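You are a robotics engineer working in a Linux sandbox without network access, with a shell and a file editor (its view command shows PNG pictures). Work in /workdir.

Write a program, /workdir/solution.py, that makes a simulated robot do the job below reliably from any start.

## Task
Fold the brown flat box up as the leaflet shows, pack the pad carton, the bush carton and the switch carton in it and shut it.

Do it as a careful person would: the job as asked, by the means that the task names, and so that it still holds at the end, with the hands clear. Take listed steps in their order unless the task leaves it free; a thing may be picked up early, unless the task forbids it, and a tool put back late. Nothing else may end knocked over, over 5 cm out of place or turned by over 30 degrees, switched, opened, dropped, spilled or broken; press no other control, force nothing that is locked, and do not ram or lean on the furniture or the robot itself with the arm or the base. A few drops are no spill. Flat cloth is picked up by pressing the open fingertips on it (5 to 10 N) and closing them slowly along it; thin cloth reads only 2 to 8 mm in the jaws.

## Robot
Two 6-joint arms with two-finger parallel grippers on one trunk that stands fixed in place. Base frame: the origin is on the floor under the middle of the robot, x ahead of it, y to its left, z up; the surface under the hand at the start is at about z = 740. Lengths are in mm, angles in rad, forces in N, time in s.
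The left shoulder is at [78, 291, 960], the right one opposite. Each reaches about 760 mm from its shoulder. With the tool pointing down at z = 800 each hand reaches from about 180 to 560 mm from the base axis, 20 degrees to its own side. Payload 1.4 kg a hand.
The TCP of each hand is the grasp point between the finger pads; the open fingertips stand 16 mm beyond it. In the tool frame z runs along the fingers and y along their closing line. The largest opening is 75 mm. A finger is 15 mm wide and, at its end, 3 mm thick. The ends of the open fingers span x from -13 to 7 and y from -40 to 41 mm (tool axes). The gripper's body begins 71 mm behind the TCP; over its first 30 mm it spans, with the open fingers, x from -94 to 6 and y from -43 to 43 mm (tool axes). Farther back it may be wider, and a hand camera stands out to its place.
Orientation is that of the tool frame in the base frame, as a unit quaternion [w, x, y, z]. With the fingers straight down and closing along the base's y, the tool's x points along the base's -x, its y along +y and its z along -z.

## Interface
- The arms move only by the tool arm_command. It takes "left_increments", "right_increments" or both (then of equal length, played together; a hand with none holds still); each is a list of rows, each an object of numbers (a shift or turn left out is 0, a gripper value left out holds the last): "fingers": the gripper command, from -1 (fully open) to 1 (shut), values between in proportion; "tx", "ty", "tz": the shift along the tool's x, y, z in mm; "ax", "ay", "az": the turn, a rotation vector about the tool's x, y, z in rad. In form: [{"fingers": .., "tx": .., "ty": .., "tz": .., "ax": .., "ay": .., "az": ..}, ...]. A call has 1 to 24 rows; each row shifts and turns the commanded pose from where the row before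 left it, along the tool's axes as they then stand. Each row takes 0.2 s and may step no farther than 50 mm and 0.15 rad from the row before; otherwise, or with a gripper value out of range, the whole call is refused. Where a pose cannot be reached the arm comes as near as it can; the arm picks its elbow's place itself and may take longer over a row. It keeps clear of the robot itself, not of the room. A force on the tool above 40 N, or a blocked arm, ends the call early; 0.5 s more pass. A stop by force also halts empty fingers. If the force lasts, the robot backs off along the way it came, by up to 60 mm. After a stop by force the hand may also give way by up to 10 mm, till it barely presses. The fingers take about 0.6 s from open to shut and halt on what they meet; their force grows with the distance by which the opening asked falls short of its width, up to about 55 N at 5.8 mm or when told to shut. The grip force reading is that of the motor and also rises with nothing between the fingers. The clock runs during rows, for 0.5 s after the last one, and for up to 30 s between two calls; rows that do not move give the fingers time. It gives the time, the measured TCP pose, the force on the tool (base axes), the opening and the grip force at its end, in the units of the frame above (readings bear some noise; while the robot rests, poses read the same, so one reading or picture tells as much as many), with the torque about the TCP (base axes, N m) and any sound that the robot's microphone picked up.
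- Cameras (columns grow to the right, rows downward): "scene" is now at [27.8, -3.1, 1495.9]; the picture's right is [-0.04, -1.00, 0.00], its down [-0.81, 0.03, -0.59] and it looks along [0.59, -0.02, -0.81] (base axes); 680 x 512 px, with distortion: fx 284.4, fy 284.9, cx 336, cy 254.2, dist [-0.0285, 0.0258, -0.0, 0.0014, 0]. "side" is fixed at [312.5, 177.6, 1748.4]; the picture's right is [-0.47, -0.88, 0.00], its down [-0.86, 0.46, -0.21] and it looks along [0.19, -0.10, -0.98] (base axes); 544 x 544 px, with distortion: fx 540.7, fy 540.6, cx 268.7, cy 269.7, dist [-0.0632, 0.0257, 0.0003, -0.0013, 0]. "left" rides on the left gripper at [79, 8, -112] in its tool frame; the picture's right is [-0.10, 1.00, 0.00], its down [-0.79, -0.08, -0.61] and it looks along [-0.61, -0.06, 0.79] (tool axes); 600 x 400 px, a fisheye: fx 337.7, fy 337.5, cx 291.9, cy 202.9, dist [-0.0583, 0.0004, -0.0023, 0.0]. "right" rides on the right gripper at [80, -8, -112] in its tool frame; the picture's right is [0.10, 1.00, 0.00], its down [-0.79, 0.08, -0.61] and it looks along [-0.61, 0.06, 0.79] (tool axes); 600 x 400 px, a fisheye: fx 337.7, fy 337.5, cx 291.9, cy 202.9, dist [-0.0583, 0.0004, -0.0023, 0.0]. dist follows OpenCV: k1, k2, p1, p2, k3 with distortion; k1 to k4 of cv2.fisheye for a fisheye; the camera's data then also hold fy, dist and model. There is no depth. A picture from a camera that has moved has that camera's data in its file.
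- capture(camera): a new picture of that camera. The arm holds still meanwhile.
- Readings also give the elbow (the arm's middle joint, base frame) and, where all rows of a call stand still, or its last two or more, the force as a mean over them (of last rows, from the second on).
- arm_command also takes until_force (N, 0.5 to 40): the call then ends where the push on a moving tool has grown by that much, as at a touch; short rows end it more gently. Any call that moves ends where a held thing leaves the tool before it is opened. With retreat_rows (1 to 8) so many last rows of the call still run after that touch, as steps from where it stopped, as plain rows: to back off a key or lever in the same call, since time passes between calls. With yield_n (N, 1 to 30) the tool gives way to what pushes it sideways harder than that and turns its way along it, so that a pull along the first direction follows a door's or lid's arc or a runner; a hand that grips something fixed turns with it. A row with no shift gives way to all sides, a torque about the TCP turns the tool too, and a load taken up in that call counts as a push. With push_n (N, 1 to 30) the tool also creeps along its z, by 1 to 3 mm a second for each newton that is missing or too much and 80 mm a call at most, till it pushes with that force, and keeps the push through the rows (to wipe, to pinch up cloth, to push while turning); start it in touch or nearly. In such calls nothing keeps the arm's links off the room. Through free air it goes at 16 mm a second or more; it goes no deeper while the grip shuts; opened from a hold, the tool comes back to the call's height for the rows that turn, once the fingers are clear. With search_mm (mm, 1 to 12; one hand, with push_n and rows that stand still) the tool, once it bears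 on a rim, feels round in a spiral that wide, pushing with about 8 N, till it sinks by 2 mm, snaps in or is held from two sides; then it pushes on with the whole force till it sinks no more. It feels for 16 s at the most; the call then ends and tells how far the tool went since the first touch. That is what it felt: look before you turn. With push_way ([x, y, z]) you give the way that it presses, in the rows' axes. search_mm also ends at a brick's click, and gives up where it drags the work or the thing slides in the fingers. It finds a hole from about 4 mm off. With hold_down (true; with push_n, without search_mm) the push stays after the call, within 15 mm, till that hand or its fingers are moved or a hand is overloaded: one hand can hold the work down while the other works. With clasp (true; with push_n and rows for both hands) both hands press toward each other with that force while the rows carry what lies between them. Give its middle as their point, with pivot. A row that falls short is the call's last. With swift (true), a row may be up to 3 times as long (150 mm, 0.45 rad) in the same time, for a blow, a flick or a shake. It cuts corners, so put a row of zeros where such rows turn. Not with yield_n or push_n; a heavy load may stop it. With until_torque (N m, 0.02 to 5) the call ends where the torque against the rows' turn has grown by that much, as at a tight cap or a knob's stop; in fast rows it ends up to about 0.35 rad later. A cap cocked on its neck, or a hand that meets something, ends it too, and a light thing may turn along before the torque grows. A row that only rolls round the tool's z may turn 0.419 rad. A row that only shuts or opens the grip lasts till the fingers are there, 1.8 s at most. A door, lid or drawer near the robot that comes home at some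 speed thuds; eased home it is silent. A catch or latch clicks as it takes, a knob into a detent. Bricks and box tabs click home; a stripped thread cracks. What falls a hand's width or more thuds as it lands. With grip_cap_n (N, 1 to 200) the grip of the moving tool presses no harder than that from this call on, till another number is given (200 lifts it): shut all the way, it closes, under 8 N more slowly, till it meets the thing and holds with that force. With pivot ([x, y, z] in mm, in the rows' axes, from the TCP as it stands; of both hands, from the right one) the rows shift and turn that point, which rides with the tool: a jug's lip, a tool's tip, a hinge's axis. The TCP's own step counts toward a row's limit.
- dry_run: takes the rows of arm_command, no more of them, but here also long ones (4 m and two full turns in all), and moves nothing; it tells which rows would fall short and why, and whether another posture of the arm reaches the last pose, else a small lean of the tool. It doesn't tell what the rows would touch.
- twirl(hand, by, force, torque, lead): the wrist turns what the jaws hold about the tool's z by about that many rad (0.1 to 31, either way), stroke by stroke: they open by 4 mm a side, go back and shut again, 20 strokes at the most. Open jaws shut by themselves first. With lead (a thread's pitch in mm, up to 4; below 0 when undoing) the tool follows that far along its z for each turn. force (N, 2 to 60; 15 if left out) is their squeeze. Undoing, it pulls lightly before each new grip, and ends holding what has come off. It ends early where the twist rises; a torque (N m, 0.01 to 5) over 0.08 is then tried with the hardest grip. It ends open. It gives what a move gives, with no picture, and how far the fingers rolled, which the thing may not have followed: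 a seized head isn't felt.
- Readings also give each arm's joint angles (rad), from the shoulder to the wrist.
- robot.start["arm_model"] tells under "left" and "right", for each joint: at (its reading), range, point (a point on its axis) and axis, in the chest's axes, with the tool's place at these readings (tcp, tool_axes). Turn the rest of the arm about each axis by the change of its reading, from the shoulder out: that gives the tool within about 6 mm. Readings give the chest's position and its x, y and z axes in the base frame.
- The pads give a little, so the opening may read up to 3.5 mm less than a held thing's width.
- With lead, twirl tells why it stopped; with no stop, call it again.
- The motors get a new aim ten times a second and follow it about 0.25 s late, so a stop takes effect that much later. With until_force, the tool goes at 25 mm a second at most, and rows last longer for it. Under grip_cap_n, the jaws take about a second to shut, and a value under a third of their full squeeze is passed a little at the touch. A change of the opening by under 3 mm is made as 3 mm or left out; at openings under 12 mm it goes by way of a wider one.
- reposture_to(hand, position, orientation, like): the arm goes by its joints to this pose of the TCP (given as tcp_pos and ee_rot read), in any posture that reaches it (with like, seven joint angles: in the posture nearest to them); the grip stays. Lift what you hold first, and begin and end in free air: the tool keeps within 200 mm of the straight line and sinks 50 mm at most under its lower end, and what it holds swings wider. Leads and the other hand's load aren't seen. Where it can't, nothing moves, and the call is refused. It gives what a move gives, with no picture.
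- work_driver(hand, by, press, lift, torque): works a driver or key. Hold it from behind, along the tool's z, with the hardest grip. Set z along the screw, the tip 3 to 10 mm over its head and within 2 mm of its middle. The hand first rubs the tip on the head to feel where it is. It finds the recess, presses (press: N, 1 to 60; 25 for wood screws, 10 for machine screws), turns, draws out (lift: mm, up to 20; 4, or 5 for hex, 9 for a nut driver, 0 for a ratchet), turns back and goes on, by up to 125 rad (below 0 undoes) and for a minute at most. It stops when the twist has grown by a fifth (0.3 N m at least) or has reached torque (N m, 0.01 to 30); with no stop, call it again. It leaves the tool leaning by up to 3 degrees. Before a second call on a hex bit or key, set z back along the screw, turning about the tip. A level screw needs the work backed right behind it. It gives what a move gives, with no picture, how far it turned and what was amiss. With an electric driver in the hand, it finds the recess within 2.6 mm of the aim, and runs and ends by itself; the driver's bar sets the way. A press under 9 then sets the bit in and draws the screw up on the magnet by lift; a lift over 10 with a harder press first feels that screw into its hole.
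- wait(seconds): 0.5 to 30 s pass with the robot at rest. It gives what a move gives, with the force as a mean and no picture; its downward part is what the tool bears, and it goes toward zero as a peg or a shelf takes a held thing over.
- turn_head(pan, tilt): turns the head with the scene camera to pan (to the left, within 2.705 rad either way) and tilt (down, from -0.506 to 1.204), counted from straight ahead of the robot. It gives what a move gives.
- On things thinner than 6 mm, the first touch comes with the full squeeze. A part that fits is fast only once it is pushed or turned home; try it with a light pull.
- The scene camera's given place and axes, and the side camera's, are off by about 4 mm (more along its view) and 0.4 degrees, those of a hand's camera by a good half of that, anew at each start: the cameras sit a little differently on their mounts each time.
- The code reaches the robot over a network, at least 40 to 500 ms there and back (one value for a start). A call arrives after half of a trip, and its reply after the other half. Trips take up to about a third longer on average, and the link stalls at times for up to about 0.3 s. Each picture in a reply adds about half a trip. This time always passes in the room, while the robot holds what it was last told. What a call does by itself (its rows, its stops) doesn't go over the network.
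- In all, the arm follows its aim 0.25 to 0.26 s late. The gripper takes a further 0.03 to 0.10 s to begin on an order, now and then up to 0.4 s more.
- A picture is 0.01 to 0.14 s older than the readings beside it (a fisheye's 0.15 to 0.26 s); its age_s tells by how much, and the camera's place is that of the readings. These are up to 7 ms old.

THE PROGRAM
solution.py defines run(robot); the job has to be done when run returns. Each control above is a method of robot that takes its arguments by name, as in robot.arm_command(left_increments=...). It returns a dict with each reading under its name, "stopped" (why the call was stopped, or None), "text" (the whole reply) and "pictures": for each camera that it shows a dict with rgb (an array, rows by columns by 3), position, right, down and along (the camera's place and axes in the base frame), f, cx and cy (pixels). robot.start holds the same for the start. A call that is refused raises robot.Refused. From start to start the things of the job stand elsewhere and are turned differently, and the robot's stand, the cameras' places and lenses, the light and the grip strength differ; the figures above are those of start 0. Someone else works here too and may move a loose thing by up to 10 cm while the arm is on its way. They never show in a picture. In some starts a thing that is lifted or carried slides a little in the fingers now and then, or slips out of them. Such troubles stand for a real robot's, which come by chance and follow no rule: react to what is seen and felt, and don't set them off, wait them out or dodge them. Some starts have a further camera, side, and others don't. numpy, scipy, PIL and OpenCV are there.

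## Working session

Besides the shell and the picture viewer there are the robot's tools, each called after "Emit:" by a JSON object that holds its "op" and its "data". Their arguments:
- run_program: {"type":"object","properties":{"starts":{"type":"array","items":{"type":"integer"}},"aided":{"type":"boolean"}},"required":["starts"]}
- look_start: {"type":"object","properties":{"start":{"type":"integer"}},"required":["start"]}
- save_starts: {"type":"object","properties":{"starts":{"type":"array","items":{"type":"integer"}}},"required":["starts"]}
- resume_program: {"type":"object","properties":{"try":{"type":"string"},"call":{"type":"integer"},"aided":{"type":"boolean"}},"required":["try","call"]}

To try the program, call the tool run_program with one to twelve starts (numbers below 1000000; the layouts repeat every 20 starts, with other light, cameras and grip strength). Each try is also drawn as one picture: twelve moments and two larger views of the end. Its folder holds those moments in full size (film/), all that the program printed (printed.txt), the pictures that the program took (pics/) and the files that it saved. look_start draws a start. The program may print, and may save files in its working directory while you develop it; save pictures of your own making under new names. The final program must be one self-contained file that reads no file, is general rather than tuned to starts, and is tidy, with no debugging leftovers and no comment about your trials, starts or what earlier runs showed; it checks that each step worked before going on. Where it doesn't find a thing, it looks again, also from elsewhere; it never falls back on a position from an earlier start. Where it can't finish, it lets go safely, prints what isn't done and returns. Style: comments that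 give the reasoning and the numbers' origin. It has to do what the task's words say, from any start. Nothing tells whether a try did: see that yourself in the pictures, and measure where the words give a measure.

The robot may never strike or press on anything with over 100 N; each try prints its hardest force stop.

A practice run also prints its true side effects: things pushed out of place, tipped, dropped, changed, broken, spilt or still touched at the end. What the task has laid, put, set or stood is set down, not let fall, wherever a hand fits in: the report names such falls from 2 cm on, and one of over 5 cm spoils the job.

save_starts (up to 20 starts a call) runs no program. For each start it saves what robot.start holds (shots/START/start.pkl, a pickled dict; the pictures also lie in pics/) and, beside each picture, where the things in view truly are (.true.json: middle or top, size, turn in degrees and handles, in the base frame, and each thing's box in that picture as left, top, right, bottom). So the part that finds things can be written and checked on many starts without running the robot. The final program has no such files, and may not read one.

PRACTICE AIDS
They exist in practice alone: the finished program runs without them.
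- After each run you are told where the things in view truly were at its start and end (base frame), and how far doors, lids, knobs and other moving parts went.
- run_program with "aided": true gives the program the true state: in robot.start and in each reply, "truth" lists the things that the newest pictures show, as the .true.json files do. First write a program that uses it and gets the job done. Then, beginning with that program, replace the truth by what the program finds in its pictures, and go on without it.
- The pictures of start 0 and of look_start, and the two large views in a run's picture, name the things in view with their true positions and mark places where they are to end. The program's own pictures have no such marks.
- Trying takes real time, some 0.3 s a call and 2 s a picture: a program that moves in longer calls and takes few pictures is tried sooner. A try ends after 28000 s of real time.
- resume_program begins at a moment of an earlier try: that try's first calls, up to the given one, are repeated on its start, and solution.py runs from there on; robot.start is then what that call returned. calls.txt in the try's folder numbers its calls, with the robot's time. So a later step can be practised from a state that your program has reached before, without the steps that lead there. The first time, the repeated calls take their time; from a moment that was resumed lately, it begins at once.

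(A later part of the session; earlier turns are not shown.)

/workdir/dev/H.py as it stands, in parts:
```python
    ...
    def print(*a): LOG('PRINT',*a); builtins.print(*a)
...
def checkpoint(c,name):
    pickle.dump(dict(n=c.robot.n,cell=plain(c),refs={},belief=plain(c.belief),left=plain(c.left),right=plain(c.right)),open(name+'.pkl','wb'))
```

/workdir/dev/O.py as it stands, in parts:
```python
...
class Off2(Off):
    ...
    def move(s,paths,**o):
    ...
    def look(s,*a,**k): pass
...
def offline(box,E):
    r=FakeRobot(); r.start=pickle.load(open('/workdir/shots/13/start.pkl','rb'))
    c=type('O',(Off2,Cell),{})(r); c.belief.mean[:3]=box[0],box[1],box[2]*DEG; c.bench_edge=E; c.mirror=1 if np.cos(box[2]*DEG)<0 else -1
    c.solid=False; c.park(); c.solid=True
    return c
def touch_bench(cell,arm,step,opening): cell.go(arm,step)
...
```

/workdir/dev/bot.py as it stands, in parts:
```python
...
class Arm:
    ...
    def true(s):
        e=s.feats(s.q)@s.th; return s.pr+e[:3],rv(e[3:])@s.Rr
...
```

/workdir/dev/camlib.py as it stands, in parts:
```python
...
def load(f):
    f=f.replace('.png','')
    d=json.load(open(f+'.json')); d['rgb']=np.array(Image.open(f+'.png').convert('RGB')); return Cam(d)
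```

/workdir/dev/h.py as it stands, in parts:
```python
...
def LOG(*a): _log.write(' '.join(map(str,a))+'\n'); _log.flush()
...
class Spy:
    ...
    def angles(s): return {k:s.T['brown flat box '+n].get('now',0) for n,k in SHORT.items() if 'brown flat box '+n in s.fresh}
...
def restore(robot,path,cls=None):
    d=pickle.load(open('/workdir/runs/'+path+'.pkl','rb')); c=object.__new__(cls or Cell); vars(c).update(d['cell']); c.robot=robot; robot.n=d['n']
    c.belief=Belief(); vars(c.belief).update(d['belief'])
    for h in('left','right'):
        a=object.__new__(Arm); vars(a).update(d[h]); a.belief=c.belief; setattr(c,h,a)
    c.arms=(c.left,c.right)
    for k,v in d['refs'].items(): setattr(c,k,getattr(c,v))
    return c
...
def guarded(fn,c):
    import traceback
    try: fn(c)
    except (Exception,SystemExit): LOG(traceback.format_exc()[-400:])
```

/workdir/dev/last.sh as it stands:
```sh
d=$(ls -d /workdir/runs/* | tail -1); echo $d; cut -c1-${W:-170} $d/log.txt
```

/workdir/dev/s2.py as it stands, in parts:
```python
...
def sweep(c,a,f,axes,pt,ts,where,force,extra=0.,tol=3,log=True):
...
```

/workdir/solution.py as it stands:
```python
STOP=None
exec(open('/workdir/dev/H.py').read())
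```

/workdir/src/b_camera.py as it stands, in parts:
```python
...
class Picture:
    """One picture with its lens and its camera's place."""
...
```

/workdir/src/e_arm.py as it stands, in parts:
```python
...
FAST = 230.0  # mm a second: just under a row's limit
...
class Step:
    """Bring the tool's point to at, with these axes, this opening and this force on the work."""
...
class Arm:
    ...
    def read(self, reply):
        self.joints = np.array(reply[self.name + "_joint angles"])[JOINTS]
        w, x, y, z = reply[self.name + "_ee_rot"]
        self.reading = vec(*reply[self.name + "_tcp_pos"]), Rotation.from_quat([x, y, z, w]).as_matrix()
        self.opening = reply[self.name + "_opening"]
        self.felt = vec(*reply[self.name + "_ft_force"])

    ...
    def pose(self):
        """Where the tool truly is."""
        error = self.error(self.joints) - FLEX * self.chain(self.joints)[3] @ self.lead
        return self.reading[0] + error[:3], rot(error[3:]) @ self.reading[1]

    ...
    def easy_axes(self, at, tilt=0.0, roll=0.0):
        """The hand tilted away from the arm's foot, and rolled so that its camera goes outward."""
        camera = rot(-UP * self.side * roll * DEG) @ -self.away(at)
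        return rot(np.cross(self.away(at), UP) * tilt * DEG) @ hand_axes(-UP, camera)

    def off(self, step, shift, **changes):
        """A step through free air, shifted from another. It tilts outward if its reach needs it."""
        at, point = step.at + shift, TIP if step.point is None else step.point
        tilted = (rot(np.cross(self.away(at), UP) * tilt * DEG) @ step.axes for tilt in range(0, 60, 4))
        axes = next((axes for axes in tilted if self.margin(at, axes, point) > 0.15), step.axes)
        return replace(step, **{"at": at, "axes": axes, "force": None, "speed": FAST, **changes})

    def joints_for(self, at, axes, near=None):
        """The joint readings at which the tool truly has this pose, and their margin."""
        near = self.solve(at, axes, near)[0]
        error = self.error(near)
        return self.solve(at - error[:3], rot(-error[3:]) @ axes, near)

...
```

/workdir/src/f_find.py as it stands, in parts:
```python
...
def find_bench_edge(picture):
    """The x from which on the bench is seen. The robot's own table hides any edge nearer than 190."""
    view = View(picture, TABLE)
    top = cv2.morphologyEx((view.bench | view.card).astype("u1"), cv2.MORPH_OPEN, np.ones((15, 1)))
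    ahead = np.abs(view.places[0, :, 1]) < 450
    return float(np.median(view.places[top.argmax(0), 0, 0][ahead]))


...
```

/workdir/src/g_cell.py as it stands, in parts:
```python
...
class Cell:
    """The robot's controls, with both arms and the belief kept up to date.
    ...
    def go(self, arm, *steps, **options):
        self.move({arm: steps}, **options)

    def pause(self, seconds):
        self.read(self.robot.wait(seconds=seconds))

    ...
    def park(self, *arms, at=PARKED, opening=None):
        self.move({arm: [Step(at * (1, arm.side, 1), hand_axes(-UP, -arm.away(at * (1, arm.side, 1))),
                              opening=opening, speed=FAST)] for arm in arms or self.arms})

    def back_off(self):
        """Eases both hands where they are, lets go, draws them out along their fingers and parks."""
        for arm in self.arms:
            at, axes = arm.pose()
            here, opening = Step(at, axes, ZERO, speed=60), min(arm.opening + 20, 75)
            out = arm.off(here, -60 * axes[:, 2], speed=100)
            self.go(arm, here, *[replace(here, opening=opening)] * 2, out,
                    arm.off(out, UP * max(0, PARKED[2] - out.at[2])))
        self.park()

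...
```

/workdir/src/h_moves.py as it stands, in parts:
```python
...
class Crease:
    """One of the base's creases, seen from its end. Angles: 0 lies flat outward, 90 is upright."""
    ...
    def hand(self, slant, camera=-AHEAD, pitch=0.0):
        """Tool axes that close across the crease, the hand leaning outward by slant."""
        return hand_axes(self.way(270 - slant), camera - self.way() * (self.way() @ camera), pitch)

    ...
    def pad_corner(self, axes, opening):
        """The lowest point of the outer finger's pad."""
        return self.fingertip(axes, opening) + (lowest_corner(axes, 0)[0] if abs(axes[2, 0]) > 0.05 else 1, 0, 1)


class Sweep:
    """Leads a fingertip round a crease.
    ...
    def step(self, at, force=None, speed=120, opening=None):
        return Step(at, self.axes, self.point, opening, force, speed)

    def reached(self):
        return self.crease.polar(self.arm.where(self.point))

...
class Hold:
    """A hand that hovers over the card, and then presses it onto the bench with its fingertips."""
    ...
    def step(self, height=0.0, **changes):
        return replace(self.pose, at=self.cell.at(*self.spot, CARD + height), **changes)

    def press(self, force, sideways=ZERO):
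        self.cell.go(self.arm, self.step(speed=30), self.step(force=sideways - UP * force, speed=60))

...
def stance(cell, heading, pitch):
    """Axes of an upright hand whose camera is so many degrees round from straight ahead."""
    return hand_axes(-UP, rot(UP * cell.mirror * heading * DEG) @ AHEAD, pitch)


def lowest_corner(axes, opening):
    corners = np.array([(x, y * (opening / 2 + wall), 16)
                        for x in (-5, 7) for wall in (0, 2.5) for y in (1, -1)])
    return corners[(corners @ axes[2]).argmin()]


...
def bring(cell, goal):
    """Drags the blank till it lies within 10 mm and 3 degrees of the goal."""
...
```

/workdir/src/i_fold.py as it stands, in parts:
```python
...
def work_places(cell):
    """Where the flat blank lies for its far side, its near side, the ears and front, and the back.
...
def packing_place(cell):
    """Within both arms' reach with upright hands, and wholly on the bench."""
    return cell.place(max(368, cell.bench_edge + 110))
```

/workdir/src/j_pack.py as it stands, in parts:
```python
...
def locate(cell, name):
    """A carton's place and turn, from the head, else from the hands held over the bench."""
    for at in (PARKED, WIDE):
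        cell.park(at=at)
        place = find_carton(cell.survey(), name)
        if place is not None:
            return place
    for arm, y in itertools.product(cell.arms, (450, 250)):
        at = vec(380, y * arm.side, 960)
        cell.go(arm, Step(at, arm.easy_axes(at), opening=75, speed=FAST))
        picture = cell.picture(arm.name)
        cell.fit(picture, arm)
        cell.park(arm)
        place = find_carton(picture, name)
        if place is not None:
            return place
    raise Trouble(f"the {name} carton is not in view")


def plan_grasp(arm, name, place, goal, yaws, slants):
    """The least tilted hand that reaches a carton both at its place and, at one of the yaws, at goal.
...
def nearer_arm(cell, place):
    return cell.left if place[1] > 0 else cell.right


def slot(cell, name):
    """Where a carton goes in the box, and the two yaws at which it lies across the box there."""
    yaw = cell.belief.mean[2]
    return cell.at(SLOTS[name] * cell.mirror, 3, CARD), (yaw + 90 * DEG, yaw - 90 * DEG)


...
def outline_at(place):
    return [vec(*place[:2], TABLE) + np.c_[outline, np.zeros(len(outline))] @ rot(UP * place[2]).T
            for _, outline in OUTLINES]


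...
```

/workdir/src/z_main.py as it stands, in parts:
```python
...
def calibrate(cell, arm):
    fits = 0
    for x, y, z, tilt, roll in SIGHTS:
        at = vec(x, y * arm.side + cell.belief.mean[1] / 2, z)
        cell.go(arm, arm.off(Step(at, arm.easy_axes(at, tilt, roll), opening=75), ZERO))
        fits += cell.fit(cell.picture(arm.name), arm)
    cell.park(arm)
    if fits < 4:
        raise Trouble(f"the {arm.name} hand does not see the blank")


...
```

```bash
cd /workdir; python3 - <<'EOF'
p='/workdir/src/g_cell.py'; s=open(p).read()
old=s[s.index('        self.move({arm: [Step(at * (1, arm.side, 1)'):s.index('    def back_off')]
s=s.replace(old,'''        self.move({arm: [arm.above(at * (1, arm.side, 1), opening=opening)] for arm in arms or self.arms})

''')
open(p,'w').write(s)
p='/workdir/src/e_arm.py'; s=open(p).read()
s=s.replace('''    def joints_for(self''','''    def above(self, at, tilt=0.0, roll=0.0, opening=None):
        """A step through free air to an easy pose."""
        return self.off(Step(at, self.easy_axes(at, tilt, roll), opening=opening), ZERO)

    def joints_for(self''')
open(p,'w').write(s)
p='/workdir/src/z_main.py'; s=open(p).read()
s=s.replace("arm.off(Step(at, arm.easy_axes(at, tilt, roll), opening=75), ZERO)","arm.above(at, tilt, roll, 75)")
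open(p,'w').write(s)
p='/workdir/src/j_pack.py'; s=open(p).read()
s=s.replace('''        at = vec(380, y * arm.side, 960)
        cell.go(arm, Step(at, arm.easy_axes(at), opening=75, speed=FAST))''','''        cell.go(arm, arm.above(vec(380, y * arm.side, 960), opening=75))''')
open(p,'w').write(s)
EOF
cat > /tmp/t1.py <<'EOF'
exec(open('/workdir/dev/O.py').read())
# carton logic on all layouts, from the saved first pictures and truth
for k in range(20):
    T={}
    for f in glob.glob(f'/workdir/shots/{k}/pics/*.true.json'):
        d=json.load(open(f))
        for t in (d if isinstance(d,list) else d.get('things',d)): T[t['name']]=t
    s=pickle.load(open(f'/workdir/shots/{k}/start.pkl','rb')); E=find_bench_edge(Picture(s['pictures']['scene']))
    b=T['brown flat box']; c=offline((*b['centre'][:2],b['yaw']),E)
    stops=[c.belief.mean[:3],*work_places(c).values()]; hulls=[cv2.convexHull(np.vstack(outline_at(a)+outline_at(b))[:,:2].astype('f4')) for a,b in zip(stops,stops[1:])]
    o='%2d E%.0f box %s %.0f'%(k,E,b['centre'][:2],T['brown flat box']['yaw']); c.belief.mean[:3]=packing_place(c)
    for n in CARTONS:
        t=T[n+' carton']; p=vec(*t['centre'][:2],t['yaw']*DEG); d=-max(cv2.pointPolygonTest(h,p[:2].tolist(),True) for h in hulls); a=nearer_arm(c,p)
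        g=plan_grasp(a,n,p,*slot(c,n),(0,)); g2=plan_grasp(a,n,p,vec(380,440*a.side,740),p[2]+vec(0,30,-30,60,-60)*DEG,(0,8,-8,16,-16,24,-24))
        f=lambda g:'--' if g is None else '%.0f'%(np.arccos(min(1,-g[0][2,2]))/DEG)
        o+=' | %s %d,%d d%.0f %s %s'%(n[0],*p[:2],d,f(g),f(g2))
    print(o)
EOF
python3 /tmp/t1.py
```

```text
 0 E284 box [474.0, 96.0] 164 | p 552,339 d75 0 0 | b 488,-307 d21 0 0 | s 596,-232 d22 0 0
 1 E228 box [453.0, 179.0] 145 | p 451,482 d106 0 0 | b 496,-338 d53 0 0 | s 561,-79 d0 20 8
 2 E192 box [313.0, 218.0] 166 | p 426,457 d79 0 0 | b 225,-283 d32 0 0 | s 516,20 d-23 10 10
 3 E196 box [371.0, -137.0] 152 | p 528,155 d2 0 0 | b 579,-421 d158 10 10 | s 492,-386 d78 0 0
 4 E188 box [295.0, -14.0] -178 | p 271,326 d116 0 0 | b 503,-250 d-28 0 0 | s 396,-402 d94 0 0
 5 E188 box [336.0, -81.0] 167 | p 535,195 d33 0 0 | b 541,-308 d39 0 0 | s 542,-86 d-20 0 0
 6 E196 box [304.0, -101.0] 169 | p 392,236 d26 0 0 | b 342,-546 d138 0 0 | s 469,-445 d115 0 0
 7 E192 box [361.0, 99.0] 149 | p 445,377 d102 0 0 | b 536,-180 d-42 0 0 | s 427,-210 d-90 0 0
 8 E232 box [375.0, -43.0] 166 | p 607,274 d126 20 20 | b 419,-402 d63 0 0 | s 446,-513 d174 0 0
 9 E192 box [355.0, 121.0] -165 | p 384,497 d181 0 0 | b 355,-316 d11 0 0 | s 445,-251 d-45 0 0
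10 E284 box [443.0, 50.0] 158 | p 398,358 d110 0 0 | b 504,-366 d82 0 0 | s 586,-403 d144 20 20
11 E188 box [356.0, 7.0] 39 | p 311,376 d75 0 0 | b 397,-226 d16 0 0 | s 510,-332 d128 0 0
12 E240 box [466.0, -64.0] 13 | p 497,339 d55 0 0 | b 436,-369 d113 0 0 | s 304,-413 d179 0 0
13 E184 box [374.0, 34.0] 172 | p 377,341 d124 0 0 | b 601,-307 d73 20 20 | s 410,-372 d67 0 0
14 E188 box [358.0, 51.0] 147 | p 500,396 d187 0 0 | b 432,-231 d-69 0 0 | s 329,-381 d78 0 0
15 E196 box [280.0, 196.0] -157 | p 398,462 d102 0 0 | b 590,-127 d20 -- 8 | s 402,-322 d16 0 0
16 E200 box [334.0, 114.0] 157 | p 342,449 d137 0 0 | b 304,-281 d-19 0 0 | s 577,-292 d45 10 10
17 E188 box [281.0, 56.0] -171 | p 383,301 d65 0 0 | b 359,-429 d123 0 0 | s 453,-268 d-27 0 0
18 E236 box [399.0, -122.0] -163 | p 372,364 d154 0 0 | b 519,-498 d97 0 0 | s 660,-454 d120 30 30
19 E192 box [362.0, 166.0] 152 | p 419,461 d109 0 0 | b 380,-187 d-120 0 0 | s 464,-70 d-93 0 0
```

Emit:
{"op": "run_program", "data": {"starts": [13,19,11], "aided": true}}

```text
start 13: the program ran to its end; ended at 472 s after 253 calls; force stops 0; side effects: none; picture: runs/087_start13/film.png
truly, at the start (base frame, mm): brown flat box middle [374.0, 34.0, 741.0], turned 172.0 degrees; pad carton middle [377.0, 341.0, 748.0], turned -11.0 degrees; brown flat box inside top [374.0, 32.0, 743.0], turned 172.0 degrees; bush carton middle [601.0, -307.0, 750.0], turned 54.0 degrees; switch carton middle [410.0, -372.0, 751.0], turned -56.0 degrees; brown flat box lid flap middle [335.0, -240.0, 741.0], turned to 0.0 degrees (shut 90.0, open 0.0); brown flat box lid middle [348.0, -153.0, 741.0], turned to -0.0 degrees (shut 90.0, open 0.0); brown flat box right side middle [248.0, 52.0, 741.0],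 turned to 0.0 degrees (shut 90.0, open 0.0); brown flat box right lid wing middle [232.0, -140.0, 741.0], turned to 0.0 degrees (shut 90.0, open 0.0); brown flat box right front ear middle [262.0, 148.0, 741.0], turned to -0.0 degrees (shut 90.0, open 0.0); brown flat box left lid wing middle [462.0, -173.0, 741.0], turned to 0.0 degrees (shut 90.0, open 0.0); brown flat box right back ear middle [235.0, -44.0, 741.0], turned to 0.0 degrees (shut 90.0, open 0.0); brown flat box back wall middle [360.0, -62.0, 741.0], turned to -0.0 degrees (shut 90.0, open 0.0); brown flat box front wall middle [388.0, 130.0, 741.0], turned to -0.0 degrees (shut 90.0, open 0.0); brown flat box wall top middle [392.0, 159.0, 741.0], turned to -0.0 degrees (shut 90.0, open 0.0); brown flat box inner wall middle [396.0, 187.0, 741.0], turned to -0.0 degrees (shut 90.0, open 0.0)
truly, at the end (base frame, mm): brown flat box middle [362.0, 3.0, 741.0], turned 176.0 degrees; pad carton middle [377.0, 341.0, 748.0], turned -11.0 degrees; brown flat box inside top [361.0, 1.0, 743.0], turned 176.0 degrees; bush carton middle [601.0, -307.0, 750.0], turned 54.0 degrees; switch carton middle [410.0, -372.0, 751.0], turned -56.0 degrees; brown flat box lid flap middle [345.0, -274.0, 742.0], turned to 0.1 degrees (shut 90.0, open 0.0); brown flat box lid middle [350.0, -186.0, 742.0], turned to -0.0 degrees (shut 90.0, open 0.0); brown flat box right lid wing middle [234.0, -182.0, 742.0], turned to 0.1 degrees (shut 90.0, open 0.0); brown flat box inner wall middle [371.0, 157.0, 742.0], turned to 0.1 degrees (shut 90.0, open 0.0); brown flat box left lid wing middle [466.0, -197.0, 742.0], turned to 0.3 degrees (shut 90.0, open 0.0); brown flat box wall top middle [369.0, 129.0, 742.0], turned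 to 0.3 degrees (shut 90.0, open 0.0); brown flat box front wall middle [368.0, 100.0, 742.0], turned to 0.1 degrees (shut 90.0, open 0.0); brown flat box back wall middle [356.0, -95.0, 742.0], turned to 0.0 degrees (shut 90.0, open 0.0); brown flat box right front ear middle [294.0, 73.0, 766.0], turned to 93.2 degrees (shut 90.0, open 0.0); brown flat box right back ear middle [285.0, -61.0, 766.0], turned to 89.2 degrees (shut 90.0, open 0.0); brown flat box left back ear middle [429.0, -70.0, 766.0], turned to 89.4 degrees (shut 90.0, open 0.0)
truly, parts that move: brown flat box lid flap turns from 90 (shut) to 0 (open) degrees: 0 at the start, -0.1 to 0.1 on the way, 0.1 at the end; brown flat box lid turns from 90 (shut) to 0 (open) degrees: -0 at the start, -0.2 to 7.1 on the way, -0 at the end; brown flat box right side turns from 90 (shut) to 0 (open) degrees: 0 at the start, 0 to 154.1 on the way, 91.2 at the end; brown flat box right lid wing turns from 90 (shut) to 0 (open) degrees: 0 at the start, 0 to 0.1 on the way, 0.1 at the end; brown flat box right front ear turns from 90 (shut) to 0 (open) degrees: -0 at the start, -56.4 to 164.1 on the way, 93.2 at the end; brown flat box left lid wing turns from 90 (shut) to 0 (open) degrees: 0 at the start, 0 to 0.3 on the way, 0.3 at the end; brown flat box right back ear turns from 90 (shut) to 0 (open) degrees: 0 at the start, -56.3 to 157.5 on the way, 89.2 at the end; brown flat box back wall turns from 90 (shut) to 0 (open) degrees: -0 at the start, -9.6 to 1.4 on the way, 0 at the end
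roll the front wall over: the left hand shut on nothing
roll the front wall over: the box is not where it was
roll the front wall over: the box is not where it was

start 19: the program ran to its end; ended at 407 s after 203 calls; force stops 0; side effects: none; picture: runs/087_start19/film.png
truly, at the start (base frame, mm): brown flat box middle [362.0, 166.0, 741.0], turned 152.0 degrees; pad carton middle [419.0, 461.0, 748.0], turned -111.0 degrees; brown flat box inside top [361.0, 165.0, 743.0], turned 152.0 degrees; bush carton middle [380.0, -187.0, 750.0], turned 165.0 degrees; switch carton middle [464.0, -70.0, 751.0], turned -70.0 degrees; brown flat box lid middle [273.0, -1.0, 741.0], turned to -0.0 degrees (shut 90.0, open 0.0); brown flat box lid flap middle [232.0, -78.0, 741.0], turned to 0.0 degrees (shut 90.0, open 0.0); brown flat box left lid wing middle [374.0, -58.0, 741.0], turned to 0.0 degrees (shut 90.0, open 0.0); brown flat box back wall middle [316.0, 80.0, 741.0], turned to -0.0 degrees (shut 90.0, open 0.0); brown flat box right lid wing middle [169.0, 51.0, 741.0], turned to 0.0 degrees (shut 90.0, open 0.0); brown flat box left back ear middle [429.0, 21.0, 741.0], turned to 0.0 degrees (shut 90.0, open 0.0); brown flat box front wall middle [408.0, 252.0, 741.0], turned to -0.0 degrees (shut 90.0, open 0.0); brown flat box right side middle [250.0, 226.0, 741.0], turned to 0.0 degrees (shut 90.0, open 0.0); brown flat box right back ear middle [204.0, 140.0, 741.0], turned to 0.0 degrees (shut 90.0, open 0.0); brown flat box right front ear middle [296.0, 312.0, 741.0], turned to -0.0 degrees (shut 90.0, open 0.0); brown flat box wall top middle [421.0, 277.0, 741.0], turned to -0.0 degrees (shut 90.0, open 0.0)
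truly, at the end (base frame, mm): brown flat box middle [371.0, 3.0, 742.0], turned -180.0 degrees; pad carton middle [419.0, 461.0, 748.0], turned -111.0 degrees; brown flat box inside top [371.0, 2.0, 743.0], turned -180.0 degrees; bush carton middle [421.0, -390.0, 750.0], turned 166.0 degrees; switch carton middle [319.0, -391.0, 751.0], turned -70.0 degrees; brown flat box lid flap middle [371.0, -273.0, 742.0], turned to 0.1 degrees (shut 90.0, open 0.0); brown flat box right lid wing middle [255.0, -189.0, 742.0], turned to 0.2 degrees (shut 90.0, open 0.0); brown flat box lid middle [371.0, -186.0, 741.0], turned to 0.0 degrees (shut 90.0, open 0.0); brown flat box inner wall middle [370.0, 158.0, 742.0], turned to 0.1 degrees (shut 90.0, open 0.0); brown flat box wall top middle [370.0, 130.0, 742.0], turned to -0.1 degrees (shut 90.0, open 0.0); brown flat box left lid wing middle [487.0, -189.0, 742.0], turned to 0.2 degrees (shut 90.0, open 0.0); brown flat box right back ear middle [254.0, -89.0, 768.0], turned to -34.1 degrees (shut 90.0, open 0.0); brown flat box front wall middle [370.0, 101.0, 742.0], turned to 0.0 degrees (shut 90.0, open 0.0); brown flat box back wall middle [371.0, -94.0, 742.0], turned to -0.0 degrees (shut 90.0, open 0.0); brown flat box right front ear middle [299.0, 70.0, 766.0], turned to 93.2 degrees (shut 90.0, open 0.0); brown flat box left front ear middle [497.0, 101.0, 742.0], turned to 1.2 degrees (shut 90.0, open 0.0)
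truly, parts that move: brown flat box lid turns from 90 (shut) to 0 (open) degrees: -0 at the start, -0.1 to 4.1 on the way, 0 at the end; brown flat box lid flap turns from 90 (shut) to 0 (open) degrees: 0 at the start, -0.1 to 0.1 on the way, 0.1 at the end; brown flat box left lid wing turns from 90 (shut) to 0 (open) degrees: 0 at the start, 0 to 0.2 on the way, 0.2 at the end; brown flat box back wall turns from 90 (shut) to 0 (open) degrees: -0 at the start, -5.6 to 0.2 on the way, -0 at the end; brown flat box right lid wing turns from 90 (shut) to 0 (open) degrees: 0 at the start, 0 to 0.2 on the way, 0.2 at the end; brown flat box left back ear turns from 90 (shut) to 0 (open) degrees: 0 at the start, 0 to 0.7 on the way, 0.6 at the end; brown flat box front wall turns from 90 (shut) to 0 (open) degrees: -0 at the start, -0 to 1.5 on the way, 0 at the end; brown flat box right side turns from 90 (shut) to 0 (open) degrees: 0 at the start, 0 to 156 on the way, 91.9 at the end
fold in the front ears: the left hand shut on nothing
fold in the front ears: the left hand shut on nothing
fold in the front ears: the left hand shut on nothing

start 11: the program ran to its end; ended at 355 s after 192 calls; force stops 0; side effects: none; picture: runs/087_start11/film.png
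truly, at the start (base frame, mm): brown flat box middle [356.0, 7.0, 741.0], turned 39.0 degrees; pad carton middle [311.0, 376.0, 748.0], turned 164.0 degrees; brown flat box inside top [355.0, 8.0, 743.0], turned 39.0 degrees; bush carton middle [397.0, -226.0, 750.0], turned -14.0 degrees; switch carton middle [510.0, -332.0, 751.0], turned 177.0 degrees; brown flat box left front ear middle [320.0, -149.0, 741.0], turned to -0.0 degrees (shut 90.0, open 0.0); brown flat box inner wall middle [454.0, -113.0, 741.0], turned to -0.0 degrees (shut 90.0, open 0.0); brown flat box back wall middle [295.0, 82.0, 741.0], turned to -0.0 degrees (shut 90.0, open 0.0); brown flat box wall top middle [436.0, -91.0, 741.0], turned to -0.0 degrees (shut 90.0, open 0.0); brown flat box front wall middle [418.0, -68.0, 741.0], turned to -0.0 degrees (shut 90.0, open 0.0); brown flat box left side middle [258.0, -74.0, 741.0], turned to 0.0 degrees (shut 90.0, open 0.0); brown flat box lid middle [236.0, 153.0, 741.0], turned to -0.0 degrees (shut 90.0, open 0.0); brown flat box right back ear middle [393.0, 162.0, 741.0], turned to 0.0 degrees (shut 90.0, open 0.0); brown flat box right lid wing middle [324.0, 229.0, 741.0], turned to 0.0 degrees (shut 90.0, open 0.0); brown flat box right side middle [455.0, 87.0, 741.0], turned to 0.0 degrees (shut 90.0, open 0.0); brown flat box left back ear middle [197.0, 1.0, 741.0], turned to 0.0 degrees (shut 90.0, open 0.0)
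truly, at the end (base frame, mm): brown flat box middle [375.0, -6.0, 742.0], turned 0.0 degrees; pad carton middle [311.0, 376.0, 748.0], turned 164.0 degrees; brown flat box inside top [375.0, -4.0, 743.0], turned 0.0 degrees; bush carton middle [397.0, -289.0, 750.0], turned -14.0 degrees; switch carton middle [510.0, -332.0, 751.0], turned 177.0 degrees; brown flat box lid flap middle [375.0, 271.0, 742.0], turned to 0.1 degrees (shut 90.0, open 0.0); brown flat box left lid wing middle [259.0, 186.0, 742.0], turned to 0.3 degrees (shut 90.0, open 0.0); brown flat box lid middle [375.0, 183.0, 741.0], turned to 0.0 degrees (shut 90.0, open 0.0); brown flat box inner wall middle [376.0, -161.0, 742.0], turned to 0.1 degrees (shut 90.0, open 0.0); brown flat box wall top middle [376.0, -132.0, 742.0], turned to -0.1 degrees (shut 90.0, open 0.0); brown flat box right lid wing middle [491.0, 186.0, 742.0], turned to 0.3 degrees (shut 90.0, open 0.0); brown flat box left back ear middle [263.0, 88.0, 767.0], turned to -21.5 degrees (shut 90.0, open 0.0); brown flat box front wall middle [376.0, -103.0, 742.0], turned to 0.1 degrees (shut 90.0, open 0.0); brown flat box left front ear middle [303.0, -74.0, 767.0], turned to 91.0 degrees (shut 90.0, open 0.0); brown flat box back wall middle [375.0, 91.0, 742.0], turned to -0.0 degrees (shut 90.0, open 0.0); brown flat box right front ear middle [502.0, -104.0, 745.0], turned to 0.0 degrees (shut 90.0, open 0.0)
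truly, parts that move: brown flat box left front ear turns from 90 (shut) to 0 (open) degrees: -0 at the start, -44.2 to 165.8 on the way, 91 at the end; brown flat box inner wall turns from 90 (shut) to 0 (open) degrees: -0 at the start, -0 to 0.3 on the way, 0.1 at the end; brown flat box back wall turns from 90 (shut) to 0 (open) degrees: -0 at the start, -0.1 to 0.2 on the way, -0 at the end; brown flat box wall top turns from 90 (shut) to 0 (open) degrees: -0 at the start, -0.2 to -0 on the way, -0.1 at the end; brown flat box front wall turns from 90 (shut) to 0 (open) degrees: -0 at the start, -0.1 to 0.4 on the way, 0.1 at the end; brown flat box left side turns from 90 (shut) to 0 (open) degrees: 0 at the start, 0 to 150.7 on the way, 89.9 at the end; brown flat box lid turns from 90 (shut) to 0 (open) degrees: -0 at the start, -0.2 to 0.1 on the way, 0 at the end; brown flat box right back ear turns from 90 (shut) to 0 (open) degrees: 0 at the start, 0 to 0.2 on the way, 0.1 at the end
fold in the front ears: the right hand shut on nothing
fold in the front ears: the right hand shut on nothing
fold in the front ears: the right hand shut on nothing
```

```bash
cd /workdir; for s in 19 11; do echo "--- $s"; sed -n '/^== 4/,/^== 5/p' runs/087_start$s/log.txt | cut -c1-135 | head -36; done
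```

```text
--- 19
== 4 fold up the far side call 57 t 113.8 real 151
drag:231 f e[-2,1,2] o0 F[0,-1,0] b e[1,0,-1] o0 F[0,3,0] #58 
   fit p59 (107, 143) dbox [ 0.7 -0.4] -0.6
drag:235 f e[-2,0,1] o0 F[1,1,12] b e[2,0,-1] o0 F[0,1,11] #60 box [362, 166, 742] 152.0 t0 
drag:243 f e[-4,-3,2] o0 F[-3,-4,9] b e[6,1,-1] o0 F[6,0,11] #61 box [330, 47, 742] 175.0 t0 
drag:251 f e[-4,-3,1] o0 F[0,-4,10] b e[6,1,-1] o0 F[5,0,10] #62 
drag:251 f e[-2,0,1] o0 F[0,-3,10] b e[3,1,-1] o0 F[4,0,10] #63 box [330, 45, 742] 175.0 t0 
drag:253 f e[1,-2,0] o0 F[-1,-1,0] b e[2,2,-2] o0 F[0,-1,-1] #64 
   fit p65 (191, 250) dbox [0.8 1.3] 0.2
   fit p66 (202, 275) dbox [0.6 1.1] 0.2
drag:231 f e[0,-1,-1] o0 F[-1,2,0] b e[-1,0,-1] o0 F[-3,0,0] #67 
   fit p68 (171, 256) dbox [0.7 1.7] 0.3
drag:235 f e[1,-1,1] o0 F[2,0,12] b e[1,-1,-1] o0 F[0,1,11] #69 
drag:243 f e[-2,-2,2] o0 F[-2,-3,9] b e[7,-2,-1] o0 F[5,-2,8] #70 box [334, 33, 742] 178.0 t0 
drag:251 f e[-2,-1,1] o0 F[-2,-2,10] b e[5,-1,-1] o0 F[6,-3,9] #71 box [334, 32, 742] 179.0 t0 
drag:251 f e[-2,-1,1] o0 F[-3,-2,13] b e[3,-1,-1] o0 F[6,-1,8] #72 box [335, 32, 742] 179.0 t0 
drag:253 f e[0,0,-2] o0 F[-1,0,-2] b e[2,0,-1] o0 F[1,0,-2] #73 box [335, 31, 742] 179.0 t0 
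   fit p74 (191, 253) dbox [-0.6  1.1] -0.1
   fit p75 (203, 265) dbox [-0.2  1.4] -0.0
fold_side:62 f e[-1,0,-1] o0 F[1,1,-2] #76 
__init__:85 b e[-1,1,0] o50 F[0,0,2] #77 
flick:132 f e[0,-1,2] o50 F[2,-1,1] #78 
   fit p79 (106, 138) dbox [0.6 1. ] -0.2
touch_bench:111 f e[3,-2,1] o50 F[2,-1,7] #80 
press:91 b e[2,2,-1] o50 F[2,-1,17] #81 box [335, 31, 741] 179.0 t0 
flick:136 f e[-2,-1,2] o50 F[-10,-2,3] #82 
flick:142 f e[-2,-2,-4] o50 F[-7,-1,-2] #83 s-=4
flick:142 f e[-1,-3,-5] o51 F[-10,-1,-3] #84 box [333, 31, 741] 180.0 t0 s-=14
flick:142 f e[77,-7,-16] o50 F[4,0,0] #85 box [331, 31, 741] -180.0 t0 s-=0
flick:148 f e[2,0,4] o50 F[4,-1,0] #86 
fold_side:71 f e[0,1,4] o50 F[3,-1,1] #87 
overfold_side:33 f e[11,0,1] o50 F[-4,0,-1] #88 
overfold_side:36 f e[19,-2,-4] o50 F[-4,1,-2] #89 
overfold_side:36 f e[14,0,-5] o50 F[-3,0,0] #90 
overfold_side:36 f e[7,-1,-5] o50 F[0,0,0] #91 
overfold_side:36 f e[2,-1,-2] o50 F[-4,1,0] #92 
--- 11
== 4 fold up the far side call 47 t 84.8 real 116
drag:231 f e[1,1,1] o1 F[-2,1,0] b e[0,-1,-2] o0 F[0,2,0] #48 
   fit p49 (126, 183) dbox [-1.  -0.4] 0.8
drag:235 f e[1,2,2] o1 F[0,0,12] b e[-1,-1,1] o0 F[1,0,13] #50 box [356, 7, 742] 39.0 t0 
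drag:243 f e[21,-5,3] o1 F[5,-2,11] b e[-14,17,2] o0 F[-3,6,9] #51 box [344, -27, 741] 12.0 t0 
drag:251 f e[-4,2,1] o0 F[5,-1,11] b e[-4,-7,2] o0 F[-4,4,10] #52 box [343, -36, 742] 5.0 t0 
drag:251 f e[-3,2,2] o0 F[5,0,12] b e[-4,-7,2] o0 F[-4,5,11] #53 
drag:251 f e[-3,2,2] o0 F[4,-1,12] b e[-4,-8,2] o0 F[-5,0,11] #54 
drag:251 f e[-3,2,2] o0 F[5,-1,14] b e[-4,-8,1] o0 F[-5,3,10] #55 
drag:253 f e[-1,1,-2] o0 F[1,0,-1] b e[0,0,-2] o0 F[0,2,-2] #56 
   fit p57 (120, 197) dbox [-2.3 -1.8] -0.3
   fit p58 (149, 247) dbox [-2.  -2.3] -0.2
drag:231 f e[-1,0,0] o0 F[-2,-1,0] b e[2,-1,-2] o0 F[2,-1,0] #59 
   fit p60 (152, 244) dbox [-1.5 -1.8] -0.1
drag:235 f e[0,0,2] o0 F[-1,1,13] b e[2,-1,1] o0 F[2,-1,13] #61 
drag:243 f e[6,0,3] o0 F[4,-3,10] b e[-8,1,2] o0 F[-6,-1,10] #62 box [339, -30, 742] 2.0 t0 
drag:251 f e[4,0,2] o0 F[5,-2,11] b e[-6,1,2] o0 F[-5,-2,12] #63 box [339, -29, 741] 2.0 t0 
drag:251 f e[4,1,2] o0 F[5,-1,13] b e[-5,1,2] o0 F[-7,-1,11] #64 box [339, -29, 741] 1.0 t0 
drag:251 f e[4,1,2] o0 F[5,-1,12] b e[-5,2,2] o0 F[-6,-2,11] #65 
drag:251 f e[1,1,2] o0 F[4,0,12] b e[3,1,2] o0 F[-5,0,11] #66 box [339, -29, 742] 0.0 t0 
drag:253 f e[-2,1,-1] o0 F[0,1,-1] b e[1,1,-1] o0 F[1,-1,-1] #67 
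   fit p68 (152, 260) dbox [-5.3 -2.2] -0.6
   fit p69 (147, 229) dbox [-2.9 -2.5] -0.2
fold_side:62 f e[0,0,1] o0 F[-3,3,-2] #70 
__init__:85 b e[1,-1,-1] o50 F[0,1,1] #71 
flick:132 f e[1,0,1] o50 F[1,1,0] #72 
   fit p73 (76, 119) dbox [-1.8 -1.3] 0.0
touch_bench:111 f e[-2,-1,3] o50 F[1,-2,5] #74 
press:91 b e[-2,0,1] o50 F[-2,-1,19] #75 box [339, -29, 741] 0.0 t0 
flick:136 f e[1,0,1] o50 F[10,-1,2] #76 
flick:142 f e[1,-1,-5] o50 F[7,-2,-3] #77 s+=3
flick:142 f e[0,-2,-3] o50 F[11,0,-1] #78 box [338, -29, 741] -1.0 t0 s+=18
flick:142 f e[-77,-8,-12] o50 F[-4,-2,1] #79 box [336, -29, 741] -1.0 t0 s+=6
flick:148 f e[-3,2,5] o50 F[2,0,-1] #80 
fold_side:71 f e[-2,2,4] o50 F[-2,0,1] #81 
overfold_side:33 f e[-3,0,0] o50 F[0,-1,0] #82 s+=3
```

```bash
cd /workdir; grep "^==" runs/087_start13/log.txt;  sed -n '/^== 8/,$p' runs/087_start13/log.txt | cut -c1-135 | head -22
```

```text
== 0 find the blank call 0 t 0 real 0
== 1 calibrate the left arm call 3 t 4.3 real 6
== 2 calibrate the right arm call 19 t 34.6 real 47
== 3 make room call 35 t 64.2 real 87
== 4 fold up the far side call 37 t 66.3 real 90
== 5 fold up the near side call 89 t 146.3 real 229
== 6 fold in the front ears call 131 t 216.6 real 336
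== 7 fold in the back ears call 166 t 304.6 real 502
== 8 roll the front wall over call 190 t 376.7 real 643
== 8 roll the front wall over call 190 t 376.7 real 643
__init__:85 b e[2,0,0] o0 F[1,2,1] #191 
flick:132 f e[-1,0,1] o40 F[-1,0,1] #192 
   fit p193 (24, 57) dbox [-0.3 -0.7] -0.2 s-:97/92 e+-:88/93 e--:88/94
touch_bench:111 f e[0,-1,2] o40 F[0,1,7] #194 
press:91 b e[-2,0,3] o0 F[1,2,23] #195 box [363, 2, 741] 178.0 t0 
flick:136 f e[0,0,0] o41 F[1,-5,-1] #196 
flick:142 f e[0,-1,-1] o41 F[1,-7,-2] #197 front=4
flick:142 f e[0,0,1] o41 F[2,-4,-1] #198 front=9 top=6 inner=5
flick:142 f e[0,0,-1] o41 F[1,-6,-2] #199 front=14 top=9 inner=8
flick:142 f e[-2,22,2] o40 F[0,1,-1] #200 front=1 top=-0 inner=-0
flick:142 f e[0,14,-5] o40 F[1,0,-1] #201 
flick:142 f e[2,9,-8] o40 F[0,0,-2] #202 
flick:142 f e[1,5,-8] o40 F[0,0,0] #203 
flick:148 f e[4,0,-2] o40 F[1,1,-1] #204 
roll_front:130 f e[-1,-2,-1] o4 F[0,0,2] #205 
roll_front:131 f e[0,5,1] o4 F[2,0,-1] #206 
roll_front:134 f e[-1,9,3] o4 F[4,-2,-1] #207 
roll_front:134 f e[-1,8,2] o44 F[-2,0,0] #208 
roll_front:134 f e[3,4,-6] o44 F[0,0,1] #209 
roll_front:134 f e[7,-11,-19] o44 F[0,0,1] #210 
roll_front:134 f e[11,-16,-27] o38 F[0,0,2] #211 
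```

```bash
cd /workdir; cat > dev/y1.py <<'EOF'
exec(open('/workdir/dev/H.py').read())
def ang(c,k): return c.robot.angles().get(k,np.nan)
def run(robot):
    global CELL
    spy=Spy(robot); spy.pics=0; CELL=c=cell=restore(spy,'087_start19/ck4'); guarded(body,c)
def body(cell):
    c=cell; bring(c,work_places(c)['far']); c.park(); checkpoint(c,'placed'); LOG('placed',c.robot.n)
    Cell.move=_move
    sx=-1; name=('side',sx); arm=c.front
    hold=Hold(c,c.back,(-40*sx,47),stance(c,110,16),50)
    crease=Crease(c,101.5*sx,-25,(sx,0)); width=50.9; out=crease.way()
    first=True
    for slant,pitch,push,top,wait in((6,-30,7,4,0),(6,-30,7,13,4),(0,-30,7,4,0),(0,-30,9,13,4),(6,-30,4,4,0),(6,-30,9,13,4)):
        axes=crease.hand(slant,c.way(0,-1),pitch); corner,point=lowest_corner(axes,50),crease.pad_corner(axes,50); sweep=Sweep(c,arm,crease,axes,point,1)
        def edge(b=0.,h=0.): return crease.at(width+b,0)+UP*((point-corner)@axes[2]+h)
        def say(w): r,t=sweep.reached(); LOG('  ',w,'r %.1f t %.1f true %.1f'%(r,t,ang(c,name)),'F',(arm.felt@rot(UP*c.belief.mean[2])).round())
        LOG('--',slant,pitch,push,top)
        if first:
            c.go(arm,arm.off(sweep.step(edge(6),opening=50),UP*70),sweep.step(edge(6,12))); c.look(arm); touch_bench(c,arm,sweep.step(edge(5)),50); hold.press(17,out*2); first=False
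        else: c.go(arm,sweep.step(edge(6,3),speed=40),sweep.step(edge(5,-2),-UP*2,20))
        say('seat')
        c.go(arm,sweep.step(edge(),-out*min(push,5)-UP*3,20),sweep.step(edge(0,-2),-out*4-UP*5,20),sweep.step(edge(),-out*push-UP*2,20)); say('in')
        for a in [top/2,top,top,top,top]:
            lag=sweep.to(a,crease.at(width,a),YIELD_TORQUE*min(a/17,1)/width*crease.way(a+90)-push*crease.way(a),(.8,.4)); say('to %.0f'%a)
            if a==top and lag<1.5: break
        for k in range(wait): c.pause(2); say('wait')
        if sweep.reached()[0]<40:
            c.go(arm,sweep.step(crease.at(20,0)+UP*30),sweep.step(edge(8,30))); continue
        c.go(arm,sweep.step(crease.at(width,3),-.6*push*out,200)); say('ease')
        c.go(arm,sweep.step(crease.at(width,3),-.25*push*out,200)); say('ease')
        c.go(arm,sweep.step(crease.at(width+8,3),speed=60)); say('off')
EOF
echo "exec(open('/workdir/dev/y1.py').read())" > solution.py
```

```text
(no output)
```

Emit:
{"op": "resume_program", "data": {"try": "087_start19", "call": 57, "aided": true}}

```text
start 19: the program ran to its end; ended at 242 s after 80 calls; force stops 0; side effects: kit box is still touched; picture: runs/088_start19/film.png
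truly, at the start (base frame, mm): brown flat box middle [362.0, 166.0, 741.0], turned 152.0 degrees; pad carton middle [419.0, 461.0, 748.0], turned -111.0 degrees; brown flat box inside top [361.0, 165.0, 743.0], turned 152.0 degrees; bush carton middle [380.0, -187.0, 750.0], turned 165.0 degrees; switch carton middle [464.0, -70.0, 751.0], turned -70.0 degrees; brown flat box lid middle [273.0, -1.0, 741.0], turned to -0.0 degrees (shut 90.0, open 0.0); brown flat box lid flap middle [232.0, -78.0, 741.0], turned to 0.0 degrees (shut 90.0, open 0.0); brown flat box left lid wing middle [374.0, -58.0, 741.0], turned to 0.0 degrees (shut 90.0, open 0.0); brown flat box back wall middle [316.0, 80.0, 741.0], turned to -0.0 degrees (shut 90.0, open 0.0); brown flat box right lid wing middle [169.0, 51.0, 741.0], turned to 0.0 degrees (shut 90.0, open 0.0); brown flat box left back ear middle [429.0, 21.0, 741.0], turned to 0.0 degrees (shut 90.0, open 0.0); brown flat box front wall middle [408.0, 252.0, 741.0], turned to -0.0 degrees (shut 90.0, open 0.0); brown flat box right side middle [250.0, 226.0, 741.0], turned to 0.0 degrees (shut 90.0, open 0.0); brown flat box right back ear middle [204.0, 140.0, 741.0], turned to 0.0 degrees (shut 90.0, open 0.0); brown flat box right front ear middle [296.0, 312.0, 741.0], turned to -0.0 degrees (shut 90.0, open 0.0); brown flat box wall top middle [421.0, 277.0, 741.0], turned to -0.0 degrees (shut 90.0, open 0.0)
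truly, at the end (base frame, mm): brown flat box middle [328.0, 32.0, 741.0], turned -179.0 degrees; pad carton middle [419.0, 461.0, 748.0], turned -111.0 degrees; brown flat box inside top [328.0, 30.0, 743.0], turned -179.0 degrees; bush carton middle [421.0, -390.0, 750.0], turned 166.0 degrees; switch carton middle [319.0, -391.0, 751.0], turned -70.0 degrees; brown flat box left side middle [455.0, 33.0, 742.0], turned to 1.4 degrees (shut 90.0, open 0.0); brown flat box back wall middle [329.0, -66.0, 742.0], turned to 0.2 degrees (shut 90.0, open 0.0); brown flat box left front ear middle [454.0, 130.0, 742.0], turned to 0.3 degrees (shut 90.0, open 0.0); brown flat box right side middle [200.0, 30.0, 742.0], turned to 0.1 degrees (shut 90.0, open 0.0); brown flat box right back ear middle [202.0, -67.0, 742.0], turned to 0.1 degrees (shut 90.0, open 0.0); brown flat box left back ear middle [456.0, -64.0, 742.0], turned to 0.4 degrees (shut 90.0, open 0.0); brown flat box lid middle [330.0, -158.0, 742.0], turned to -0.2 degrees (shut 90.0, open 0.0); brown flat box front wall middle [327.0, 129.0, 742.0], turned to 0.1 degrees (shut 90.0, open 0.0); brown flat box right lid wing middle [214.0, -162.0, 742.0], turned to 0.1 degrees (shut 90.0, open 0.0); brown flat box right front ear middle [200.0, 128.0, 742.0], turned to 0.0 degrees (shut 90.0, open 0.0); brown flat box wall top middle [326.0, 158.0, 742.0], turned to -0.1 degrees (shut 90.0, open 0.0)
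truly, parts that move: brown flat box lid turns from 90 (shut) to 0 (open) degrees: -0 at the start, -0.2 to -0 on the way, -0.2 at the end; brown flat box lid flap turns from 90 (shut) to 0 (open) degrees: 0 at the start, -0.1 to 0 on the way, -0 at the end; brown flat box left lid wing turns from 90 (shut) to 0 (open) degrees: 0 at the start, 0 to 0.2 on the way, 0.2 at the end; brown flat box back wall turns from 90 (shut) to 0 (open) degrees: -0 at the start, -0 to 0.2 on the way, 0.2 at the end; brown flat box right lid wing turns from 90 (shut) to 0 (open) degrees: 0 at the start, 0 to 0.1 on the way, 0.1 at the end; brown flat box left back ear turns from 90 (shut) to 0 (open) degrees: 0 at the start, 0 to 0.4 on the way, 0.4 at the end; brown flat box front wall turns from 90 (shut) to 0 (open) degrees: -0 at the start, -0.1 to 0.2 on the way, 0.1 at the end; brown flat box right side turns from 90 (shut) to 0 (open) degrees: 0 at the start, 0 to 0.1 on the way, 0.1 at the end
```

```bash
cd /workdir; sh dev/last.sh | sed -n '/^placed/,$p' | cut -c1-90
```

```text
placed 76
-- 6 -30 7 4
   fit p79 (112, 137) dbox [0.7 0.6] -0.4
   seat r 53.6 t -0.2 true 0.2 F [ 2. -0.  3.]
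   in r 52.8 t 1.5 true 0.2 F [-8. -0.  2.]
   to 2 r 52.7 t 2.2 true 0.9 F [-9. -1. -2.]
   to 4 r 52.5 t 2.2 true 1.0 F [-7. -1. -1.]
   to 4 r 52.4 t 2.3 true 1.1 F [-8. -1. -2.]
   to 4 r 52.2 t 3.7 true 2.4 F [-11.  -1.  -3.]
   ease r 51.2 t 1.3 true 0.8 F [-6. -0. -1.]
   ease r 50.0 t 1.1 true 1.5 F [ 3. -2.  1.]
   off r 61.1 t 4.9 true 1.3 F [ 3. -0.  0.]
-- 6 -30 7 13
   seat r 54.8 t -0.1 true 1.3 F [-2.  1.  6.]
   in r 52.8 t 2.0 true 1.2 F [-9. -1.  1.]
   to 6 r 52.2 t 3.9 true 3.1 F [-9.  0. -2.]
   to 13 r 52.1 t 10.5 true 10.2 F [-10.   0.  -3.]
   to 13 r 51.7 t 10.5 true 10.4 F [-8. -2. -3.]
   to 13 r 51.1 t 11.7 true 11.8 F [-5. -2. -3.]
   wait r 50.9 t 12.0 true 12.0 F [-7. -1. -3.]
   wait r 50.7 t 12.3 true 12.2 F [-7. -1. -3.]
   wait r 50.6 t 12.4 true 12.4 F [-8. -1. -2.]
   wait r 50.5 t 12.6 true 12.5 F [-7. -0. -2.]
   ease r 49.5 t 4.2 true 4.9 F [-2. -1.  1.]
   ease r 49.9 t 2.9 true 3.9 F [-4. -1. -1.]
   off r 60.3 t 5.1 true 0.9 F [ 4. -1.  1.]
-- 0 -30 7 4
   seat r 60.2 t 2.0 true 0.0 F [-1. -2.  8.]
   in r 51.2 t 4.2 true 0.1 F [-11.   1.   3.]
   to 2 r 50.4 t 4.1 true 0.1 F [-8. -1. -1.]
   to 4 r 38.4 t 6.1 true -0.0 F [-6. -1.  2.]
-- 0 -30 9 13
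   seat r 55.4 t 2.3 true 0.0 F [-2. -0.  6.]
   in r 52.2 t 4.2 true 0.3 F [-12.  -0.   3.]
   to 6 r 41.1 t 6.1 true -0.0 F [-6. -1.  5.]
   to 13 r 4.2 t 65.6 true 0.0 F [-5. -0.  3.]
   wait r 2.8 t 130.9 true 0.0 F [-4.  0.  3.]
   wait r 3.2 t 142.1 true 0.0 F [-4.  0.  3.]
   wait r 4.9 t 163.6 true 0.0 F [-4.  0.  3.]
   wait r 6.0 t 168.7 true 0.0 F [-5.  0.  3.]
-- 6 -30 4 4
   seat r 55.5 t -0.0 true 0.1 F [-1.  1.  5.]
   in r 50.1 t 1.1 true 0.1 F [-3. -1.  3.]
   to 2 r 48.8 t 1.3 true 0.4 F [-3. -1. -2.]
   to 4 r 48.8 t 3.2 true 2.0 F [-4. -0. -1.]
   ease r 48.5 t 2.3 true 2.0 F [-0. -1. -0.]
   ease r 49.1 t 1.7 true 1.5 F [-1. -1. -0.]
   off r 60.3 t 6.3 true 1.4 F [-1.  1.  0.]
-- 6 -30 9 13
   seat r 53.8 t -0.4 true 1.4 F [ 2. -2.  6.]
   in r 51.2 t 2.3 true 1.4 F [-10.  -0.   2.]
   to 6 r 50.7 t 5.5 true 5.4 F [-7. -2. -1.]
   to 13 r 48.7 t 10.6 true 9.0 F [-14.  -1.  -3.]
   to 13 r 48.4 t 10.2 true 9.0 F [-11.  -1.  -2.]
   to 13 r 48.1 t 10.4 true 9.4 F [-11.  -1.  -3.]
   to 13 r 47.8 t 12.6 true 11.7 F [-9. -2. -2.]
   wait r 47.4 t 12.8 true 11.8 F [-9. -2. -3.]
   wait r 47.3 t 12.8 true 11.9 F [-8. -1. -2.]
   wait r 46.9 t 13.2 true 12.0 F [-10.  -2.  -2.]
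   wait r 46.8 t 13.6 true 12.1 F [-11.  -2.  -2.]
   ease r 45.0 t 1.7 true 2.4 F [-3. -3.  1.]
   ease r 44.2 t -0.1 true 1.4 F [ 2. -1.  1.]
   off r 58.0 t 3.5 true 1.4 F [ 5. -1.  1.]
```

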